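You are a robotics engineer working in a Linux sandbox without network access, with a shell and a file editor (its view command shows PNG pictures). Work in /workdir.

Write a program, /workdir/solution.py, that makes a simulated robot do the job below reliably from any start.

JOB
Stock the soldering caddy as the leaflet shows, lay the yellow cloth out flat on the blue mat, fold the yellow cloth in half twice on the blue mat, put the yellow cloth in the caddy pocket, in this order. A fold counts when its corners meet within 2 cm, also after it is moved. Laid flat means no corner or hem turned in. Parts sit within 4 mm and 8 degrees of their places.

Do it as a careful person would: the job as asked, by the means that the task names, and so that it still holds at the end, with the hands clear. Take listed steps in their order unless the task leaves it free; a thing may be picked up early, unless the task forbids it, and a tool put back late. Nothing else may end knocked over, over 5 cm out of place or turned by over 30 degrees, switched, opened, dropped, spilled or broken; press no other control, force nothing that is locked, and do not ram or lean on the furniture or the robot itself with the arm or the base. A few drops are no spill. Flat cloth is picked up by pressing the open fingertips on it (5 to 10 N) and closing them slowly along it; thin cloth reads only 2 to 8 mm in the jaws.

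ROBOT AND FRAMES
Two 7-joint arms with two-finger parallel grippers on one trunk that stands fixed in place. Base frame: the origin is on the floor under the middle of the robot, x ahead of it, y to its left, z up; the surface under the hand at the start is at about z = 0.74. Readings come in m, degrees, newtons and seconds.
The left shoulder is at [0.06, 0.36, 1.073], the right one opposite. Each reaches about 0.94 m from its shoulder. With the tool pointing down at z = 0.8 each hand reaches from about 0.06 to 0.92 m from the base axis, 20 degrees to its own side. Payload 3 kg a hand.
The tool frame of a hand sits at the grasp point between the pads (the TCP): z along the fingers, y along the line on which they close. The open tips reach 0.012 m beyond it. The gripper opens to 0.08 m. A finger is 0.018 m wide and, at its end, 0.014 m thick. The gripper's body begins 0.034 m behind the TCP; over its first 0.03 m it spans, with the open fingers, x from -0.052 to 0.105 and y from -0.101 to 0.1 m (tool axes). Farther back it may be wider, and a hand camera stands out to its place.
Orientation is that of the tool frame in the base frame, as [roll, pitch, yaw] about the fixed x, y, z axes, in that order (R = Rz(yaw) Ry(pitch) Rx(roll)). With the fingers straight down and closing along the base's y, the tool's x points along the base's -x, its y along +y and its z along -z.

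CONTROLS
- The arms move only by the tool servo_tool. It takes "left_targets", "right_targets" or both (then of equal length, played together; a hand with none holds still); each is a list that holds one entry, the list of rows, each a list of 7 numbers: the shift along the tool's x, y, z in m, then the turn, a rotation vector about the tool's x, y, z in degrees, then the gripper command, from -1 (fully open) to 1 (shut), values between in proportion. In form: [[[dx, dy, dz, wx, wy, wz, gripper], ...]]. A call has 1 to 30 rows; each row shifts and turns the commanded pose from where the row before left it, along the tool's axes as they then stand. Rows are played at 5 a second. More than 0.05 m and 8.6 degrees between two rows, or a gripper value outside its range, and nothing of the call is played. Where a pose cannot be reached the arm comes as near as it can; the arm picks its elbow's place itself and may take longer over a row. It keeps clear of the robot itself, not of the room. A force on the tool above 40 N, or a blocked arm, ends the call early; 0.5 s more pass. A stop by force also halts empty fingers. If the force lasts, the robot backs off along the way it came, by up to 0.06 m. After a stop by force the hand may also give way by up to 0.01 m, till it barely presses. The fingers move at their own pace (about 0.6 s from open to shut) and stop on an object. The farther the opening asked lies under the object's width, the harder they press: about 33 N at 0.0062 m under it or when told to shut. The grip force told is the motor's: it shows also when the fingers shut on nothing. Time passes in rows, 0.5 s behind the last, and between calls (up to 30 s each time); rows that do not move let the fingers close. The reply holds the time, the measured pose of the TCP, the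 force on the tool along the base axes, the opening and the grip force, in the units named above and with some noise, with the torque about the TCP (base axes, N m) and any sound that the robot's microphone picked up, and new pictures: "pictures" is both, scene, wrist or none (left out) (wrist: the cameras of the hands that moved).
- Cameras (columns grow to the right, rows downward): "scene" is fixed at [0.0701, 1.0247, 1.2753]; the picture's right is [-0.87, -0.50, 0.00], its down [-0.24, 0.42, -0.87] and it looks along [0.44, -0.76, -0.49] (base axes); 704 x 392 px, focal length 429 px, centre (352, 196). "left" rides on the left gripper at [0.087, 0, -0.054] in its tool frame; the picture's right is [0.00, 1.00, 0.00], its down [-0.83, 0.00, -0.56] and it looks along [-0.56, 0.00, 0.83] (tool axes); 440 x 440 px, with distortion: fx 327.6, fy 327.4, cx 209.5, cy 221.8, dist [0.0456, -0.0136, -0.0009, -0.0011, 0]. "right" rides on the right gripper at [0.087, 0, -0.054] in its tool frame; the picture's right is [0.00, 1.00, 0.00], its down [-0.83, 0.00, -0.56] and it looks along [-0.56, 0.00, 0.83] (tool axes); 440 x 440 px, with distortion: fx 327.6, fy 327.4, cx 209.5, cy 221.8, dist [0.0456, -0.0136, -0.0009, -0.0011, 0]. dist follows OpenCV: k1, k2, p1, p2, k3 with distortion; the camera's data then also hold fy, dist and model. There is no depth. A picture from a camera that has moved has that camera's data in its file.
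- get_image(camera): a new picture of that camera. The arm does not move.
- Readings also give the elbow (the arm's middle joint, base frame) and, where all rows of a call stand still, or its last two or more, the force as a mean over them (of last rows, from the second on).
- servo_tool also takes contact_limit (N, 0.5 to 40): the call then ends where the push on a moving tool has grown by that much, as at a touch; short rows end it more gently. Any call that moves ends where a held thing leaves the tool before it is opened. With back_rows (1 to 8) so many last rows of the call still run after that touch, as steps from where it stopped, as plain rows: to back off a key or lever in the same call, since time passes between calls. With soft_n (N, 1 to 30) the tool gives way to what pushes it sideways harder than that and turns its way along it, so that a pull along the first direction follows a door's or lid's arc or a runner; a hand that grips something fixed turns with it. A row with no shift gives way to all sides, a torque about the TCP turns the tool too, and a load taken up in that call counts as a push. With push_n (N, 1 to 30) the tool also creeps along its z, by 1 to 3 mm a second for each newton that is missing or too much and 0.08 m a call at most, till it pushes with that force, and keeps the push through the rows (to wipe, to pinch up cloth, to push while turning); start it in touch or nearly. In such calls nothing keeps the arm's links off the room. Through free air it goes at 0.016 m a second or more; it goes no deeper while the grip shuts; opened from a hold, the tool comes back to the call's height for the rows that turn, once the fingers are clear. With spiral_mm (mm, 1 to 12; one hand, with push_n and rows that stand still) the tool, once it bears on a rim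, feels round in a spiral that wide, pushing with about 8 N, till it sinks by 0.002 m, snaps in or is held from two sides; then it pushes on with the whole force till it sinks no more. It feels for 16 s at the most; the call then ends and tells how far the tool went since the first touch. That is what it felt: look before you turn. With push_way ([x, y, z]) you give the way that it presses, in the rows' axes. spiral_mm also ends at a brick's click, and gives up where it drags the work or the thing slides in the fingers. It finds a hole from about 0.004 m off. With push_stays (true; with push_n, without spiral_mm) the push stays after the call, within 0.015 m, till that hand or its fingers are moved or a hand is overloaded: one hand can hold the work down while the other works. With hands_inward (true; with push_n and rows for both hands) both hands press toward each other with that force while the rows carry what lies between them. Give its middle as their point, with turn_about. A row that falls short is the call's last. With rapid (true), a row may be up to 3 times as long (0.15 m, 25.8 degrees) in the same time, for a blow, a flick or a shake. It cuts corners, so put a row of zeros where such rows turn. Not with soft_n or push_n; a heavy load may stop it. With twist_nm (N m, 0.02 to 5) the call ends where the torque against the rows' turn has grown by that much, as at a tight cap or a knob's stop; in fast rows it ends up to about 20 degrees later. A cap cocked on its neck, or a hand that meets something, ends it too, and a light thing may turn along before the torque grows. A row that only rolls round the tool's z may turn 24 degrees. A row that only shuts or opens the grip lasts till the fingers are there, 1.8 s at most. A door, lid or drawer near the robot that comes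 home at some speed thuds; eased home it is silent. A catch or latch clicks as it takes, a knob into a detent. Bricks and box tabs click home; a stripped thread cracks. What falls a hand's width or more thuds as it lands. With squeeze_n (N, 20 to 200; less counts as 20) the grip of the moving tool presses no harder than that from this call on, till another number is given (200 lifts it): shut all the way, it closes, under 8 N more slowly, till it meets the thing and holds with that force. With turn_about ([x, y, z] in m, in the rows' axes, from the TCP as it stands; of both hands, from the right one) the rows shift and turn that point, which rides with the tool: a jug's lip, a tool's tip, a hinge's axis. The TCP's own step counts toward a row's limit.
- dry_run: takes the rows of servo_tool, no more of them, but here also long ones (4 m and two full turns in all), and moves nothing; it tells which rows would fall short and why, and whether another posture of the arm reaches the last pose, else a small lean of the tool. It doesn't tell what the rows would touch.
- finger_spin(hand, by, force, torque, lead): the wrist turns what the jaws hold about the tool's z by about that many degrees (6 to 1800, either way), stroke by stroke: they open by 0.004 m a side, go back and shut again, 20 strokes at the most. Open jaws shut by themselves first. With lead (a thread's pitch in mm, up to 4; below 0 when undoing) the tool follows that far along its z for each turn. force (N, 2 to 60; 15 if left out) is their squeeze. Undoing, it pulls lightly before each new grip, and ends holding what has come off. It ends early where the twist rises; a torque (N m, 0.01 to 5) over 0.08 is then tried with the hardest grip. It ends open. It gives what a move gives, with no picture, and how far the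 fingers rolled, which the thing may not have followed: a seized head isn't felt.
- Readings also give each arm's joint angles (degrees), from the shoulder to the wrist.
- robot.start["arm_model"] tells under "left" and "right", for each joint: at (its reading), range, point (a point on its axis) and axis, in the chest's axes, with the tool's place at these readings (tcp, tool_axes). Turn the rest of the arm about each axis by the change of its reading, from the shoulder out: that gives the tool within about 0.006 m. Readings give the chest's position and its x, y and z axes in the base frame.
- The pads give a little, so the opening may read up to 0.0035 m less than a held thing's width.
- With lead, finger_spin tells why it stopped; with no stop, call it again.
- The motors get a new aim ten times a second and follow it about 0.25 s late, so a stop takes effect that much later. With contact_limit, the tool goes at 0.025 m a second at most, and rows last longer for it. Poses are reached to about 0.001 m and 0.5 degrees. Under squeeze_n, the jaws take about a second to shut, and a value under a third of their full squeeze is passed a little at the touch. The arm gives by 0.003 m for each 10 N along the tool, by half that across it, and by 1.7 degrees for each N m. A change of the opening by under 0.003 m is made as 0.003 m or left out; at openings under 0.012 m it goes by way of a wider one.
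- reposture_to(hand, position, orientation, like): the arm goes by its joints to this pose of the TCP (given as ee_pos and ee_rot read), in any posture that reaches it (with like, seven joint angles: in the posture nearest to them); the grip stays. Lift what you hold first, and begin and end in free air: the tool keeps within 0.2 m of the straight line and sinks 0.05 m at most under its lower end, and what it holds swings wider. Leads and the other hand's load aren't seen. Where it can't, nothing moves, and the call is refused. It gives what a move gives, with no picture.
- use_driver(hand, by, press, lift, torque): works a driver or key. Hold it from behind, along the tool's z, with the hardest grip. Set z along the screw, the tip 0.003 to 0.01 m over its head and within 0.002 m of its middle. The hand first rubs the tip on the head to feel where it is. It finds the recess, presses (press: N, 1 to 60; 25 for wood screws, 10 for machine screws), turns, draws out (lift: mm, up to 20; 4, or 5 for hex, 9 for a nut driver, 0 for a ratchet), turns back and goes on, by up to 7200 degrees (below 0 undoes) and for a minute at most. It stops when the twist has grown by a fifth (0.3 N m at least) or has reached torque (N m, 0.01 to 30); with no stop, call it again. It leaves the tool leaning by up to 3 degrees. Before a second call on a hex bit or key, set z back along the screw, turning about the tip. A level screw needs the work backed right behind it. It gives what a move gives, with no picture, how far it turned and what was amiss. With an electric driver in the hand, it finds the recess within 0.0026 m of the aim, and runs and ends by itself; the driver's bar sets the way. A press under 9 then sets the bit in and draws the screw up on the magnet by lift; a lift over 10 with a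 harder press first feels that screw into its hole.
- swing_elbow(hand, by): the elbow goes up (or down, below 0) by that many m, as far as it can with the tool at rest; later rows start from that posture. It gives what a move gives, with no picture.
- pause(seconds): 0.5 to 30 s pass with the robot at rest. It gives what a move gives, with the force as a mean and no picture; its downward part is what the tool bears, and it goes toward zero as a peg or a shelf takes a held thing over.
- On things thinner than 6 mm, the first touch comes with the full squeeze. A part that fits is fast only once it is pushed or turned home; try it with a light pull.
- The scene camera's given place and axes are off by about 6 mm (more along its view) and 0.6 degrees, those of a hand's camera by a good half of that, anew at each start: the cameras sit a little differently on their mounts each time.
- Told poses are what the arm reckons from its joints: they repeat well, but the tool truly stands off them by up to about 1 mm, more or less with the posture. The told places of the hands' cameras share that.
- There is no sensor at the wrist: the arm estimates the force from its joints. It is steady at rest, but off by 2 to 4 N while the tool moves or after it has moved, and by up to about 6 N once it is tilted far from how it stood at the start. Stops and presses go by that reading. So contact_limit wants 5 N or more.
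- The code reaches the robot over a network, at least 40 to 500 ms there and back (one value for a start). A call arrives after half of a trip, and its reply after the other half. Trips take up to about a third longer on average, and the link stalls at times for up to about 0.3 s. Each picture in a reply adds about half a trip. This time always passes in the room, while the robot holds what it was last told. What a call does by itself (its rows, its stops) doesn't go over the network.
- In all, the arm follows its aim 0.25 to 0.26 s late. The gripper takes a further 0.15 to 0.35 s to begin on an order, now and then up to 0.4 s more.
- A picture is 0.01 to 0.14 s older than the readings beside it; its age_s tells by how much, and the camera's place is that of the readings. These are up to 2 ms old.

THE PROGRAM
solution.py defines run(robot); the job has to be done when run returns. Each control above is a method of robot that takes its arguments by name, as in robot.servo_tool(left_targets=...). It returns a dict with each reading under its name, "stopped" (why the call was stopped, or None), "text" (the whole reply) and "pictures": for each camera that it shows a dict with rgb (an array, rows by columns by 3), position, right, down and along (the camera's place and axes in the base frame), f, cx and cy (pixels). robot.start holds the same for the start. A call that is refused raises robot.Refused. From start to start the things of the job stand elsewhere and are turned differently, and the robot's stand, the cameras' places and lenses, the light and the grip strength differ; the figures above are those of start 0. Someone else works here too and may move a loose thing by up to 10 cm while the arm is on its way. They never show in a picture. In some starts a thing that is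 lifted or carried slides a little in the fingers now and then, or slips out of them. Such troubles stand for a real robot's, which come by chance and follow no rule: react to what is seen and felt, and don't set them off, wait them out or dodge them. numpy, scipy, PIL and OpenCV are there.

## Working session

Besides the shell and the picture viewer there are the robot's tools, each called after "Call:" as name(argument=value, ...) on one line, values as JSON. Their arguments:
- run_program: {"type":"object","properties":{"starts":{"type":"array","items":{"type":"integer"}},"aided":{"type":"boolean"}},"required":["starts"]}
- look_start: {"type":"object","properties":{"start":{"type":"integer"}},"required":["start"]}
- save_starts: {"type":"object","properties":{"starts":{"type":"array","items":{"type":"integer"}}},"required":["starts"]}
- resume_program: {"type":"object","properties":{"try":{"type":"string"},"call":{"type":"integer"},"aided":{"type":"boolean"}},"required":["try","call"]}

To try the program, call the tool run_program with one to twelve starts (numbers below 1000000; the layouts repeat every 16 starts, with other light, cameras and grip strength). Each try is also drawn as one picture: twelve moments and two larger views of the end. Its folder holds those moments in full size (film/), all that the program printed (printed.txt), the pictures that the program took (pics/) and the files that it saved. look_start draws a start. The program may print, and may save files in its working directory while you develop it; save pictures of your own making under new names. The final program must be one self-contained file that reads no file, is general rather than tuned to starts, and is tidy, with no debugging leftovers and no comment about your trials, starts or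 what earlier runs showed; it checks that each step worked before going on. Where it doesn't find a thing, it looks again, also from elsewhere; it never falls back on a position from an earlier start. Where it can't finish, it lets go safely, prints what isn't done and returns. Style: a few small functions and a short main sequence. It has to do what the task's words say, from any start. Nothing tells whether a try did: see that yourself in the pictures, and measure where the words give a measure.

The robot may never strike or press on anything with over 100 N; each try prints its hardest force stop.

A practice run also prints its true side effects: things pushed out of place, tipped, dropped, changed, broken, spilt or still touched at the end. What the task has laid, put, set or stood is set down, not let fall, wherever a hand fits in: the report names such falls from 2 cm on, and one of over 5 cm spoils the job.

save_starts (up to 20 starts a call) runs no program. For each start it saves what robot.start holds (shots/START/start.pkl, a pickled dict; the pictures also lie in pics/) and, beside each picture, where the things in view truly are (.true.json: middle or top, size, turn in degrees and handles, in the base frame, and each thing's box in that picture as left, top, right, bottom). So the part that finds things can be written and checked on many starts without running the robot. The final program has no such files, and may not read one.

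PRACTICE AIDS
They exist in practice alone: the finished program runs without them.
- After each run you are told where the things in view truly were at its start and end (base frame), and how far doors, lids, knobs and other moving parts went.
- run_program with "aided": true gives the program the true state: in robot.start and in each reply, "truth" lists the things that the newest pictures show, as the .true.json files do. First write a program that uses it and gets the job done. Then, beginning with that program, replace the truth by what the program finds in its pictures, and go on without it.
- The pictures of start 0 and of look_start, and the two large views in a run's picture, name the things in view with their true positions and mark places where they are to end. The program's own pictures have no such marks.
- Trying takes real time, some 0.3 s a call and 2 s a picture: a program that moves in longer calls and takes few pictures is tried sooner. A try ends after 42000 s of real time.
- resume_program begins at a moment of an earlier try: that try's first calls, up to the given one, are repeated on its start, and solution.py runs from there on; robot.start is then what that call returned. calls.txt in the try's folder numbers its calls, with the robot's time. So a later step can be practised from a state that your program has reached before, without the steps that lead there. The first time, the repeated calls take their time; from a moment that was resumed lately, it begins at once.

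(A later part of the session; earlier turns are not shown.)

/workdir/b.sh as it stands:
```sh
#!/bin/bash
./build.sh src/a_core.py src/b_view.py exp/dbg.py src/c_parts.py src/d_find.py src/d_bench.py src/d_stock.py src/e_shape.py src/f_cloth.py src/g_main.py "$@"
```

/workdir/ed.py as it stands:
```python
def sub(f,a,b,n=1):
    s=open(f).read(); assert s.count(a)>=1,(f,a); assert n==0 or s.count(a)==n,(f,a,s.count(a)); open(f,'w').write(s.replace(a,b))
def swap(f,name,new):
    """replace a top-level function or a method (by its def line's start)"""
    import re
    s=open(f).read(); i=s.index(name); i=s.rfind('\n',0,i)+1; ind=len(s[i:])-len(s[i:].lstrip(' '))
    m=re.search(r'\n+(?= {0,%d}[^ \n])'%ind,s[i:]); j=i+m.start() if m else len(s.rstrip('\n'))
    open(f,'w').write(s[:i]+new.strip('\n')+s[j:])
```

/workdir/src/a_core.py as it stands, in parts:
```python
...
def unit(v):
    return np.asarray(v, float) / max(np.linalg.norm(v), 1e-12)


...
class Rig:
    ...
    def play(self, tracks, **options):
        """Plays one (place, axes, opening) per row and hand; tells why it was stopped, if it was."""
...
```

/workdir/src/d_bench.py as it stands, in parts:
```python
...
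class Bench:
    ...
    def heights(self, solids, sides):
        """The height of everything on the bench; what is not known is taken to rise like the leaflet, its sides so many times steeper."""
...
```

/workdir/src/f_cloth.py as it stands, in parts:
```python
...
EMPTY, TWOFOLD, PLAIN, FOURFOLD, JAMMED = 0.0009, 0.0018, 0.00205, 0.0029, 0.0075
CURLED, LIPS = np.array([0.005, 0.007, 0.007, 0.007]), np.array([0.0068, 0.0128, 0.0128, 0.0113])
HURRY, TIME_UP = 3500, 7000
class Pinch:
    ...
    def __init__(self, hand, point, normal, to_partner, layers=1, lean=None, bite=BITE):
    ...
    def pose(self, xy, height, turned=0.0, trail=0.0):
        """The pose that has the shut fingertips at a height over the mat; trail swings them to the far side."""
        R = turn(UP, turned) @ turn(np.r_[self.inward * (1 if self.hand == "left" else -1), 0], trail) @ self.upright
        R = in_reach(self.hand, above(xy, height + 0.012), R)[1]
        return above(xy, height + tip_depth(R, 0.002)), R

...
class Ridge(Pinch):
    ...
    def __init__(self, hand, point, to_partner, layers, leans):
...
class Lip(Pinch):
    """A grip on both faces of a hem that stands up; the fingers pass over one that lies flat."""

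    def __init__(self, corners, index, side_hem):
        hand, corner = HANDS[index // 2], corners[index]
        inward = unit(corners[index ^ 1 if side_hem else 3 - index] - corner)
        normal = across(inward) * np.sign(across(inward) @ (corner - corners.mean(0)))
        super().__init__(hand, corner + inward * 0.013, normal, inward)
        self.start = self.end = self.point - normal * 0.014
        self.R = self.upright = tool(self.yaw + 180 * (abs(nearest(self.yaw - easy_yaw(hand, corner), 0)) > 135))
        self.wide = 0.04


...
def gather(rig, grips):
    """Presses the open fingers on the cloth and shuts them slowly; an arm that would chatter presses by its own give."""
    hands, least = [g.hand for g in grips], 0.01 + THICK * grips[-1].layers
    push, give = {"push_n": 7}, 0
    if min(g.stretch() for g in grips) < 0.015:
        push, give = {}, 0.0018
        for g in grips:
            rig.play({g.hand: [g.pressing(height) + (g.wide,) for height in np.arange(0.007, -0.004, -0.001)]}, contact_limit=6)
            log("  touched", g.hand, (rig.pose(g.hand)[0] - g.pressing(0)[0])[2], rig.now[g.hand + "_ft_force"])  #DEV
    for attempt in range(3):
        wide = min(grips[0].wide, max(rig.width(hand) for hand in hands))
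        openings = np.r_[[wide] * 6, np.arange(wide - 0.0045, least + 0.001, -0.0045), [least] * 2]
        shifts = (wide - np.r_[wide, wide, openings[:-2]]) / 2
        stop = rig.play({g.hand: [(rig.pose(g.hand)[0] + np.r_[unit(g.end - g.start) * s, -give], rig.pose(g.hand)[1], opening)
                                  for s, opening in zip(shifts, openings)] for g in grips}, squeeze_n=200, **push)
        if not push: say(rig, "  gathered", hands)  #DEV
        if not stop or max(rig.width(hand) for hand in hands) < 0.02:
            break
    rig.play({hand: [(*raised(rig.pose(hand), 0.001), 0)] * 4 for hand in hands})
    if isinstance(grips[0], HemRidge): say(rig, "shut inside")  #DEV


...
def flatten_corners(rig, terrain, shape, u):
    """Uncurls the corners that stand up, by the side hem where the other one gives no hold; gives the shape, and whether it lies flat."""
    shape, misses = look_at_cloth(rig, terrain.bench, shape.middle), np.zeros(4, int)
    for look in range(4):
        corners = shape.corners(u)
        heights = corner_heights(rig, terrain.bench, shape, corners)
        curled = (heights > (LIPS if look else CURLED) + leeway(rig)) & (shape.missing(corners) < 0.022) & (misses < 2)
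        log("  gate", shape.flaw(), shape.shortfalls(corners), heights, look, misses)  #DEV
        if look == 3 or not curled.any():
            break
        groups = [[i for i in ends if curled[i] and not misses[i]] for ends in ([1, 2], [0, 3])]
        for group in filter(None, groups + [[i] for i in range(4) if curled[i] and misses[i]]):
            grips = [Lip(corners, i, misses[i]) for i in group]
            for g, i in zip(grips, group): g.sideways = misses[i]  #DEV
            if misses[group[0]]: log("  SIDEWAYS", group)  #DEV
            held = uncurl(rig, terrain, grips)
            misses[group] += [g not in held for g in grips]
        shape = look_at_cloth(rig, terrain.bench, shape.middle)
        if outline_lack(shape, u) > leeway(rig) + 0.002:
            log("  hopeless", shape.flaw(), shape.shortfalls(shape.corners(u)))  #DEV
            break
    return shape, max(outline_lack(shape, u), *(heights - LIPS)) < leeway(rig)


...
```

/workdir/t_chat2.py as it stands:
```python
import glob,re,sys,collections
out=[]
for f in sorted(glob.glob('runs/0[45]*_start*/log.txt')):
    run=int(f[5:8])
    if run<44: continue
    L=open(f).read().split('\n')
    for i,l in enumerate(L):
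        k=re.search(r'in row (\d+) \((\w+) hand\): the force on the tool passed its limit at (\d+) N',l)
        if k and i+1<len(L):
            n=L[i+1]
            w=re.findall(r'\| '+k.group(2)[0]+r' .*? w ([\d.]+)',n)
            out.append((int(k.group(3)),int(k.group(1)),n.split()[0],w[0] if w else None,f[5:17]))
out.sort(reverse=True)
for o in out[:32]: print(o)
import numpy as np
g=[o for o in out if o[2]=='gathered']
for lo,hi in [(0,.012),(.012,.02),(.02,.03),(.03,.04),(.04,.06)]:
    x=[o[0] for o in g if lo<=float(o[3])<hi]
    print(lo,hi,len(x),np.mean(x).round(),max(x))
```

```bash
cd /workdir
cp src/f_cloth.py src/f_cloth_054.py
cat > /tmp/e.py <<'EOF'
from ed import *
f='src/f_cloth.py'
sub(f,'''        shifts = (wide - np.r_[wide, wide, openings[:-2]]) / 2
        stop = rig.play({g.hand: [(rig.pose(g.hand)[0] + np.r_[unit(g.end - g.start) * s, -give], rig.pose(g.hand)[1], opening)
                                  for s, opening in zip(shifts, openings)] for g in grips}, squeeze_n=200, **push)
''','''        late = np.r_[wide, wide, openings[:-2]]
        rows = list(zip((wide - late) / 2, np.interp(late, [0.016, 0.028], [0, give]), openings))
        stop = rig.play({g.hand: [(rig.pose(g.hand)[0] + np.r_[unit(g.end - g.start) * s, -down], rig.pose(g.hand)[1], opening)
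                                  for s, down, opening in rows] for g in grips}, squeeze_n=200, **push)
''')
sub(f,'np.array([0.0068, 0.0128, 0.0128, 0.0113])','np.array([0.0053, 0.0128, 0.0128, 0.0113])')
sub(f,'def __init__(self, corners, index, side_hem):','def __init__(self, corners, index, height, side_hem):')
sub(f,'''        self.wide = 0.04
''','''        self.wide, self.clear = 0.04, np.interp(height, [0.005, 0.01], [0.0028, 0.004])
''')
sub(f,'Lip(corners, i, misses[i])','Lip(corners, i, heights[i], misses[i])')
EOF
PYTHONPATH=. python3 /tmp/e.py && sed -n 283,308p src/f_cloth.py && cat src/b_view.py src/c_parts.py src/d_find.py
```

```text
            track.append([pose + (self.rig.opening[hand],) for hand, pose in zip(HANDS, self.poses(middle, height, line))])
        stop = self.rig.play(dict(zip(HANDS, zip(*track))), contact_limit=6)
        self.half = norm(self.rig.pose("left")[0] - self.rig.pose("right")[0]) / 2 - 0.003 * bool(stop)
        say(self.rig, "tightened %.3f to %.3f" % (2 * before, 2 * self.half))  #DEV

    def lay(self, hem, way, length, line):
        """Lays most of the hanging length along a way, the trailing hem ending at a place."""
        stages = (-0.05, length + 0.012), (-0.01, length - 0.008), (length - 0.02, 0.035)
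        self.move([(hem + way * ahead, height, line) for ahead, height in stages], 0.12)

    def is_flipped(self, way, line):
        """Whether cloth that is laid along a way comes to lie the other side up."""
        return toward(heading(self.grips[0].normal) + line - self.line) @ way < 0

    def let_go(self, way, flipped, wide=BITE + GAP):
        """Opens the fingers so that the cloth between them unrolls along the way; a hem that is turned over is wiped open."""
        if flipped:
            steps = [(0, 0, 0.03), (0, 0, 0.03)] + [(s, 0, 0.03) for s in np.arange(0.014, wide + 0.022, 0.012)]
        else:
            opening = np.linspace(0.02, wide, 5)
            steps = [(s / 2, 0, w) for s, w in zip(np.r_[0, 0, opening], np.r_[opening, wide, wide])]
        steps += [(steps[-1][0], up, steps[-1][2]) for up in (0.02, 0.05)]
        tracks = {hand: [] for hand in self.hands}
        for hand, (s, up, opening) in itertools.product(self.hands, steps):
            p, R = self.rig.pose(hand)
            q, S = in_reach(hand, p + np.r_[way * s, up], R)
# ---------------------------------------------------------------- seeing

class View:
    """A hand camera's picture; mount corrects the camera's told place (shift and turn, in its own axes)."""

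    def __init__(self, shot, mount, fingers=()):
        self.shot, self.fingers = shot, fingers
        self.rgb = cv2.GaussianBlur(shot["rgb"].astype(np.float32), (0, 0), 0.6)
        self.K = np.array([[shot["f"], 0, shot["cx"]], [0, shot.get("fy", shot["f"]), shot["cy"]], [0, 0, 1]])
        self.dist = np.array(shot.get("dist", np.zeros(5)), float)
        self.aim(mount)

    def aim(self, mount):
        told = np.c_[self.shot["right"], self.shot["down"], self.shot["along"]]
        self.R = (Rotation.from_matrix(told) * Rotation.from_rotvec(mount[3:])).as_matrix()
        self.at = self.shot["position"] + told @ mount[:3]

    def pixels(self, points):
        c = (points - self.at) @ self.R
        x, y = (np.clip(c[..., i] / np.maximum(c[..., 2], 1e-6), -1.5, 1.5) for i in (0, 1))
        k1, k2, p1, p2, _ = self.dist
        r2 = x * x + y * y
        gain = 1 + r2 * (k1 + k2 * r2)
        u = x * gain + 2 * p1 * x * y + p2 * (r2 + 2 * x * x)
        v = y * gain + p1 * (r2 + 2 * y * y) + 2 * p2 * x * y
        return np.stack([u * self.K[0, 0] + self.K[0, 2], v * self.K[1, 1] + self.K[1, 2]], -1)

    def on_level(self, pixels, z):
        flat = cv2.undistortPoints(np.array(pixels, float).reshape(-1, 1, 2), self.K, self.dist)[:, 0]
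        rays = np.c_[flat, np.ones(len(flat))] @ self.R.T
        return self.at + rays * ((z - self.at[2]) / rays[:, 2:])

    def scale(self, point):
        """Pixels a metre at a point."""
        return self.K[0, 0] / max((point - self.at) @ self.R[:, 2], 0.05)

    def covered_by(self, solids, wider=0):
        """The pixels behind convex solids, each given by its corners."""
        mask = np.zeros(self.rgb.shape[:2], np.uint8)
        for corners in solids:
            cv2.fillConvexPoly(mask, cv2.convexHull(np.int32(self.pixels(corners) * 16)), 1, shift=4)
        return cv2.dilate(mask, np.ones((2 * wider + 1,) * 2)) > 0


def camera_at(place, yaw=0.0, pitch=34.0):
    """The tool pose that puts the hand's camera at a place; at the usual pitch it looks straight down."""
    R = tool(yaw, pitch)
    return place - R @ LENS, R


def sample(image, pixels, outside=0.0):
    """An image's values at an array of pixels."""
    image, places = np.float32(image), np.float32(pixels).reshape(-1, pixels.shape[-2], 2)
    values = cv2.remap(image, places, None, cv2.INTER_LINEAR, borderValue=(outside,) * 3)
    return values.reshape(pixels.shape[:-1] + image.shape[2:])


def blurred(mask, sigma):
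    return cv2.GaussianBlur(np.float32(mask), (0, 0), sigma)


def yellow(view):
    r, g, b = view.rgb.transpose(2, 0, 1)
    return (np.minimum(r, g) - b > 0.35 * r + 4) & (g > 0.62 * r) & (r > 0.9 * g)


def blue(view):
    r, g, b = view.rgb.transpose(2, 0, 1)
    return (b > 1.15 * r + 3) & (g > r)


def outline(view, solids):
    """Points round the silhouette of convex solids, with their outward normals in the picture."""
    points, normals = [], []
    for corners in solids:
        pixels = view.pixels(corners)
        hull = cv2.convexHull(np.float32(pixels), returnPoints=False)[:, 0]
        hull = np.r_[hull, hull[0]]
        sides = np.diff(pixels[hull], axis=0)
        along = np.r_[0, np.cumsum(norm(sides))]
        steps = np.linspace(0, along[-1], int(min(along[-1] / 3, 90)) + 3)[1:-1]
        points.append(np.stack([np.interp(steps, along, c) for c in corners[hull].T], 1))
        sides = sides[np.searchsorted(along, steps) - 1]
        normals.append(sides[:, ::-1] * [1, -1] / norm(sides)[:, None])
    points, normals = np.vstack(points), np.vstack(normals)
    outer = sample(view.covered_by(solids), view.pixels(points) + 2 * normals) < 0.5
    return points[outer], normals[outer]


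def edges(view, inside, solids, reach):
    """Where the picture has the solids' outline: its points, their true pixels, the normals and weights."""
    points, normals = outline(view, solids)
    if len(points):
        seen = ~np.isnan(sample(inside, view.pixels(points), np.nan))
        points, normals = points[seen], normals[seen]
    if not len(points):
        return points, normals, normals, np.zeros(0)
    steps, start = np.arange(-reach - 2, reach + 2.1, 0.5), view.pixels(points)
    lines = start[:, None] + normals[:, None] * steps[:, None]
    rgb, inside, steps = sample(view.rgb, lines), sample(inside, lines, np.nan), steps[4:-4]
    gate = np.nan_to_num(np.clip(inside[:, :-8] - inside[:, 8:], 0, 1))
    sharp = norm(rgb[:, 5:-3] - rgb[:, 3:-5]) * gate
    best = steps[np.argmax(sharp * np.exp(-(steps / reach) ** 2 / 2), 1)]
    peak = (sharp * (abs(steps - best[:, None]) < 1.6)) ** 3 + 1e-9
    shifts = peak @ steps / peak.sum(1)
    return points, start + normals * shifts[:, None], normals, np.clip(peak.max(1) ** (1 / 3) / 15 - 0.15, 0, 1)


def misfit(view, points, pixels, normals, weights):
    return ((view.pixels(points) - pixels) * normals).sum(1) * weights


def best_fit(misfits, x, reach):
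    """The numbers (in units of how far they may be off) that leave the least misfit, stray edges aside."""
    soft = max(reach / 5, 0.4)
    return least_squares(lambda x: np.r_[np.arcsinh(np.concatenate(misfits(x)) / soft) * soft, x], x, max_nfev=8, diff_step=None).x
# ---------------------------------------------------------------- the parts and the caddy

BOARD, HOLE_FLOOR, CADDY_TOP = 0.75, 0.754, 0.772


class Part:
    """A part with its hole and colours. Its own axes have z toward its top and a box's wide side along x.

    A round part is given by (height, radius) pairs from its foot up, a box by its size, a lid by its height, all in mm.
    """

    def __init__(self, name, hole, colours, profile=None, size=None, lid=0):
        self.name, self.hole, self.colours, self.is_box = name, np.array(hole) / 1000, colours, profile is None
        self.size = np.array(size or [2 * profile[0][1]] * 2 + [profile[-1][0]]) / 1000
        self.pose, self.seated, self.views, self.missed_at = None, False, [], np.zeros(3)
        self.support = self.sure = 0
        self.lid, half = lid / 1000, self.size / 2
        if self.is_box:
            self.solids, self.shoulder = [box(-half, half)], half[2]
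        else:
            rims = [circle(r / 1000, z / 1000 - half[2]) for z, r in profile]
            self.solids, self.shoulder = [np.r_[a, b] for a, b in zip(rims, rims[1:]) if b[0, 2] > a[0, 2]], rims[1][0, 2]

    def at(self, pose=None):
        p, R = pose or self.pose
        return [p + corners @ R.T for corners in self.solids]

    def depth(self, R):
        """How far the part reaches below its middle."""
        return -(np.vstack(self.solids) @ R[2]).min()

    def tilt(self):
        return np.degrees(np.arccos(np.clip(self.pose[1][2, 2], -1, 1)))


def leaflet_parts():
    """The parts in the order of the leaflet's steps; colours are multiples of the board's grey."""
    return [
        Part("swab box", (78, -31), [(1.64, 1.09, 1.2), (0.61, 0.31, 0.4)], size=(42, 24, 76)),
        Part("cleaner bottle", (78, 31), [(2.44, 2.26, 2.1), (1.39, 1.31, 1.0)], [(0, 20), (74.5, 20), (79, 11), (92, 11)]),
        Part("flux bottle", (26, -31), [(1.25, 0.66, 0.07), (1.27, 0.86, 0.46)], [(0, 14), (54, 14), (58, 8), (66, 8), (66, 4), (81, 1)]),
        Part("solder tube", (26, 31), [(0.1, 0.42, 0.95), (0.41, 0.65, 1.22)], [(0, 10), (78, 10)], lid=8),
        Part("braid box", (-22, -31), [(0.25, 0.18, 0.23), (0.05, 0.02, 0.03)], size=(48, 18, 52)),
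        Part("mask bottle", (-22, 31), [(0.49, 0.17, 0.74), (0.88, 0.58, 1.09)], [(0, 12), (48, 12), (52, 7), (60, 7), (60, 3.5), (72, 1)]),
        Part("tinner pot", (-74, 31), [(1.1, 0.2, 0.1), (1.73, 0.71, 0.66)], [(0, 22.5), (35, 22.5)], lid=8),
        Part("paste jar", (-74, -31), [(0.15, 0.84, 0.34), (0.58, 0.9, 0.6)], [(0, 17), (44, 17)], lid=10),
    ]


BACKGROUNDS = [(0.63, 0.79, 0.8), (0.52, 0.66, 0.64), (0.5, 0.83, 0.94), (0.23, 0.49, 0.62), (0.08, 0.19, 0.26), (0.65, 0.71, 0.42), (1.7, 1.36, 0.2)]


def hole_rim(part, wider):
    """The outline of a part's hole, or of the ring round it, in the caddy's axes."""
    x, y = part.size[1::-1] / 2 + 0.001 + wider
    return np.r_[part.hole, 0] + (box((-x, -y, 0), (x, y, 0))[::2] if part.is_box else circle(x, 0))


def dark_rims(parts):
    """The outlines of the dark patches on the caddy's top; the first two rings are too pale to count."""
    return [hole_rim(part, 0.003 * (i > 1)) for i, part in enumerate(parts)]


def find_caddy(view, parts):
    """The caddy's pose, roughly, from the pattern of its holes; None if it isn't in the picture."""
    step, best = 0.003, (0.45, None)
    centre = view.on_level([view.K[:2, 2]], CADDY_TOP)[0]
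    grid = centre + np.mgrid[-0.3:0.3:step, -0.3:0.3:step, 0:1][..., 0].transpose(1, 2, 0)
    top = sample(view.rgb.min(2), view.pixels(grid))
    for yaw in range(-180, 180, 5):
        R, pattern = turn(UP, yaw), np.full((85, 85), 0.5, np.float32)
        for rim, shade in zip([box((-0.106, -0.065, 0), (0.106, 0.065, 0))] + dark_rims(parts), [1.0] + [0.0] * 8):
            cv2.fillConvexPoly(pattern, cv2.convexHull(np.int32(((rim @ R.T)[:, 1::-1] / step + 42) * 16)), shade, shift=4)
        _, score, _, (column, row) = cv2.minMaxLoc(cv2.matchTemplate(top, pattern, cv2.TM_CCOEFF_NORMED))
        if score > best[0]:
            best = score, (grid[row + 42, column + 42], R)
    log("  caddy", best[0])  #DEV
    return best[1]


def fit_caddy(views, parts, caddy, mount, freedom, reaches):
    """The caddy's pose and the camera's mount that bring the rings of the empty holes into line with the pictures."""
    rims = [rim for rim, part in zip(dark_rims(parts), parts) if not part.seated]
    solids = [solid for part in parts if part.pose for solid in part.at()]
    darks = [np.where(v.covered_by([*v.fingers, *solids], 4), np.nan, -v.rgb.min(2) / 100) for v in views]
    x = np.zeros(12)

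    def misfits(x):
        p, R = shifted(caddy, (x * freedom)[:6])
        for view in views:
            view.aim(mount + (x * freedom)[6:])
        return [misfit(v, p + (points - now[0]) @ now[1] @ R.T, *rest) * v.scale(p) / 2000 for v, (points, *rest) in zip(views, marks)]

    for reach in reaches:
        now = shifted(caddy, (x * freedom)[:6])
        marks = [edges(v, dark, [now[0] + rim @ now[1].T for rim in rims], reach) for v, dark in zip(views, darks)]
        x = best_fit(misfits, x, reach)
        misfits(x)
    fit_caddy.last = marks, misfits(x)  #DEV
    return shifted(caddy, (x * freedom)[:6]), mount + (x * freedom)[6:]
# ---------------------------------------------------------------- finding the parts

def tints(rgb):
    r, g, b = np.moveaxis(np.float32(rgb), -1, 0)
    total = r + g + b + 0.6
    return np.stack([(r - b) / total, 0.6 * (2 * g - r - b) / total, 0.13 * np.log(total)], -1)


def classify(view, parts, grey):
    """Notes for each pixel the name of the part whose colour it has."""
    names, colours = zip(*[(part.name, c) for part in parts for c in part.colours], *[("", c) for c in BACKGROUNDS])
    known = tints(colours)
    nearest_colour = np.argmax(tints(view.rgb / grey) @ known.T - (known ** 2).sum(1) / 2, -1)
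    nearest_colour[np.median(view.rgb, 2) > 243] = names.index("cleaner bottle")
    view.masks = {name: np.isin(nearest_colour, [i for i, n in enumerate(names) if n == name]) for name in set(names)}
    return view


def likeness(view, part, others):
    """1 where the picture has the part's colour, 0 where it has not, and nan where something may hide the part."""
    nearer = [o for o in others if o.pose and o is not part and (not part.pose or norm(o.pose[0] - view.at) < norm(part.pose[0] - view.at))]
    gap = np.ones((int(0.021 * view.scale(part.pose[0] if part.pose else above(view.at, 0))) | 1,) * 2)
    own = cv2.morphologyEx(np.uint8(view.masks[part.name]), cv2.MORPH_CLOSE, gap) > 0
    hidden = view.covered_by(view.fingers, 2) | view.covered_by([s for o in nearer for s in o.at()], 1) & ~own
    return np.where(hidden, np.nan, blurred(own, 0.7))


def likely_places(views, likes, part, around):
    """The few places where the pictures agree on a patch of the part's colour and size."""
    grid = np.mgrid[-0.2:0.3:0.006, -0.3:0.54:0.006, 0.755:0.81:0.017].transpose(1, 2, 3, 0) + [*around[:2], 0]
    votes = 0
    for view, like in zip(views, likes):
        sigma, like = 0.25 * part.size.mean() * view.scale(around), np.nan_to_num(like)
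        votes = votes + np.sqrt(sample(np.maximum(blurred(like, sigma) - 0.8 * blurred(like, 2.5 * sigma), 0), view.pixels(grid)))
    votes = votes.max(2)
    peaks = (votes * (votes == ndimage.maximum_filter(votes, 15))).ravel()
    return [grid[:, :, 0].reshape(-1, 3)[i] for i in np.argsort(-peaks)[:4] if peaks[i] > 0.6 * peaks.max()]


def attitudes(part):
    """The ways in which a part can stand or lie."""
    rests = [np.eye(3), turn([1, 0, 0], 90)] + [turn([0, 1, 0], 90)] * part.is_box
    even = part.is_box or len(part.solids) == 1
    yaws = range(0, 180 if even else 360, 15)
    return [turn(UP, yaw) @ R for i, R in enumerate(rests) for yaw in (yaws if i or part.is_box else [0])]


def match(view, like, solids, middle, shifts):
    """How well the solids, shifted in several ways, fill a patch of their colour and leave none round them."""
    inner = view.covered_by(solids)
    x, y, w, h = cv2.boundingRect(np.uint8(inner))
    if not w:
        return np.zeros(len(shifts))
    inner = np.pad(np.uint8(inner[y:y + h, x:x + w]), 5)
    rim = cv2.dilate(inner, np.ones((11, 11))) - cv2.dilate(inner, np.ones((3, 3)))
    patch = np.pad(like, 45, constant_values=np.nan)[y:y + h + 90, x:x + w + 90]
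    scores = cv2.matchTemplate(np.float32(np.nan_to_num(patch - 0.4)), np.float32(inner), cv2.TM_CCORR)
    scores -= 0.6 * cv2.matchTemplate(np.float32(np.nan_to_num(patch)), np.float32(rim), cv2.TM_CCORR)
    return sample(scores, view.pixels(middle + shifts) - view.pixels(middle) + 40) / view.scale(middle) ** 2


def rough_poses(views, likes, part, place):
    """The part's two likeliest poses near a place."""
    shifts, found = np.mgrid[-0.024:0.025:0.003, -0.024:0.025:0.003, 0:0.036:0.005].reshape(3, -1).T, []
    for R in attitudes(part):
        p = above(place, part.depth(R))
        scores = sum(match(view, like, part.at((p, R)), p, shifts) for view, like in zip(views, likes))
        found.append((scores.max(), (p + shifts[np.argmax(scores)], R)))
    return [pose for _, pose in sorted(found, key=lambda pair: -pair[0])[:2]]


def refine(views, likes, part, pose, freedom, reaches, axes=np.eye(3)):
    """The pose, changed along and about the axes as far as freedom lets it, that fits the part's outline to the pictures."""
    x = np.zeros(6)

    def moved(x):
        p, R = shifted(pose, ((x * freedom).reshape(2, 3) @ axes.T).ravel())
        return p, R if part.is_box else swing(pose[1][:, 2], R[:, 2]) @ pose[1]

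    def misfits(x):
        p, R = moved(x)
        return [misfit(v, p + (points - now[0]) @ now[1] @ R.T, *rest) for v, (points, *rest) in zip(views, marks)]

    for reach in reaches:
        now = moved(x)
        marks = [edges(view, like, part.at(now), reach) for view, like in zip(views, likes)]
        x = best_fit(misfits, x, reach)
    weights = np.concatenate([mark[3] for mark in marks])
    return moved(x), (weights * np.exp(-(np.concatenate(misfits(x)) / (weights + 1e-6)) ** 2)).sum() / max(len(weights), 30 * len(views))


def at_rest(part, pose):
    """The nearest pose in which the part has a face or its side level on the mat, the board or the caddy."""
    p, R = pose
    axis = R[:, np.argmax(abs(R[2]))] if part.is_box else R[:, 2] if abs(R[2, 2]) > 0.7 else unit(UP - R[2, 2] * R[:, 2])
    R = swing(axis * np.sign(axis[2]), UP) @ R
    level = min((MAT, BOARD, CADDY_TOP), key=lambda z: abs(z + part.depth(R) - p[2]))
    return np.r_[p[:2], level + part.depth(R)], R


WELL_SEEN = 0.4
ANY_WAY = np.array([0.02, 0.02, 0.02, 0.4, 0.4, 0.4])
ON_THE_LEVEL = np.array([0.02, 0.02, 0, 0, 0, 0.4])


def settle(views, likes, part, pose):
    """The best fit near a rough pose: level, unless the pictures clearly show the part tilted."""
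    free = refine(views, likes, part, pose, ANY_WAY, (8, 6, 4, 3, 2))
    level = refine(views, likes, part, at_rest(part, pose), ON_THE_LEVEL, (6, 3, 2))
    levelled = refine(views, likes, part, at_rest(part, free[0]), ON_THE_LEVEL, (3, 2))
    sunk = max(MAT + part.depth(free[0][1]) - free[0][0][2] - 0.002, 0)
    return max((free[0], free[1] - 0.08 - 60 * sunk), level, levelled, key=lambda fit: fit[1])


def locate(views, part, others, caddy):
    """Finds a part's pose in several pictures, on the caddy only if it is nowhere else; tells how well it fits, too."""
    part.pose, body = None, placed(box((-0.122, -0.285, -0.022), (0.122, 0.082, 0)), caddy)
    likes, fits = [likeness(view, part, others) for view in views], [(None, 0.25)]
    for searched in ([np.where(v.covered_by([body]), np.nan, like) for v, like in zip(views, likes)], likes):
        fits += [settle(views, likes, part, pose) for place in likely_places(views, searched, part, caddy[0])
                 for pose in rough_poses(views, searched, part, place)]
        if max(support for _, support in fits) > WELL_SEEN:
            break
    return max(fits, key=lambda fit: fit[1])


def top_mark(view, like, part, pose):
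    """How clearly a picture shows a box's label or a lid's seam where this pose has it."""
    eye, (wide, deep, tall) = (view.at - pose[0]) @ pose[1], part.size
    if part.is_box:
        spots = np.array([[(x * wide, np.sign(eye[1]) * deep / 2, z * tall) for x in np.linspace(-0.35, 0.35, 15)] for z in (0.2, 0.27, -0.2, -0.27)])
        shades = sample(view.rgb[..., 1] + 0 * like, view.pixels(placed(spots, pose)), np.nan) + 20
        return np.nan_to_num(np.log(shades[:2].sum(0) / shades[2:].sum(0))).mean() * max(abs(unit(eye)[1]) - 0.2, 0) / 3
    spots = np.array([circle(wide / 2, tall / 2 - part.lid + z) for z in np.arange(-0.0025, 0.0026, 0.0005)])
    facing = spots[0, :, :2] @ unit(eye[:2]) > wide / 3
    shades = sample(view.rgb.max(2) + 0 * like, view.pixels(placed(spots[:, facing], pose)), np.nan) + 1
    return np.median(np.nan_to_num((shades[:-4] + shades[4:]) / 2 / shades[2:-2] - 1), 1).max()


def find_top(views, likes, part):
    """Turns the pose of a box or can end for end, as its label or lid tells; in doubt it is taken to be upright."""
    turns = (0, 180, 90, 270)[:4 if part.is_box and part.size[2] < 1.2 * part.size[0] else 2]
    if part.is_box or part.lid:
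        poses = [(part.pose[0], part.pose[1] @ turn([0, 1, 0], a)) for a in turns]
        marks = np.array([sum(top_mark(*seen, part, pose) for seen in zip(views, likes)) + 0.03 * pose[1][2, 2] for pose in poses])
        if views: log("  top", part.name, marks.round(3), part.sure)  #DEV
        marks[0] += part.sure
        part.pose, part.sure = poses[np.argmax(marks)], np.diff(np.sort(marks))[-1]
```

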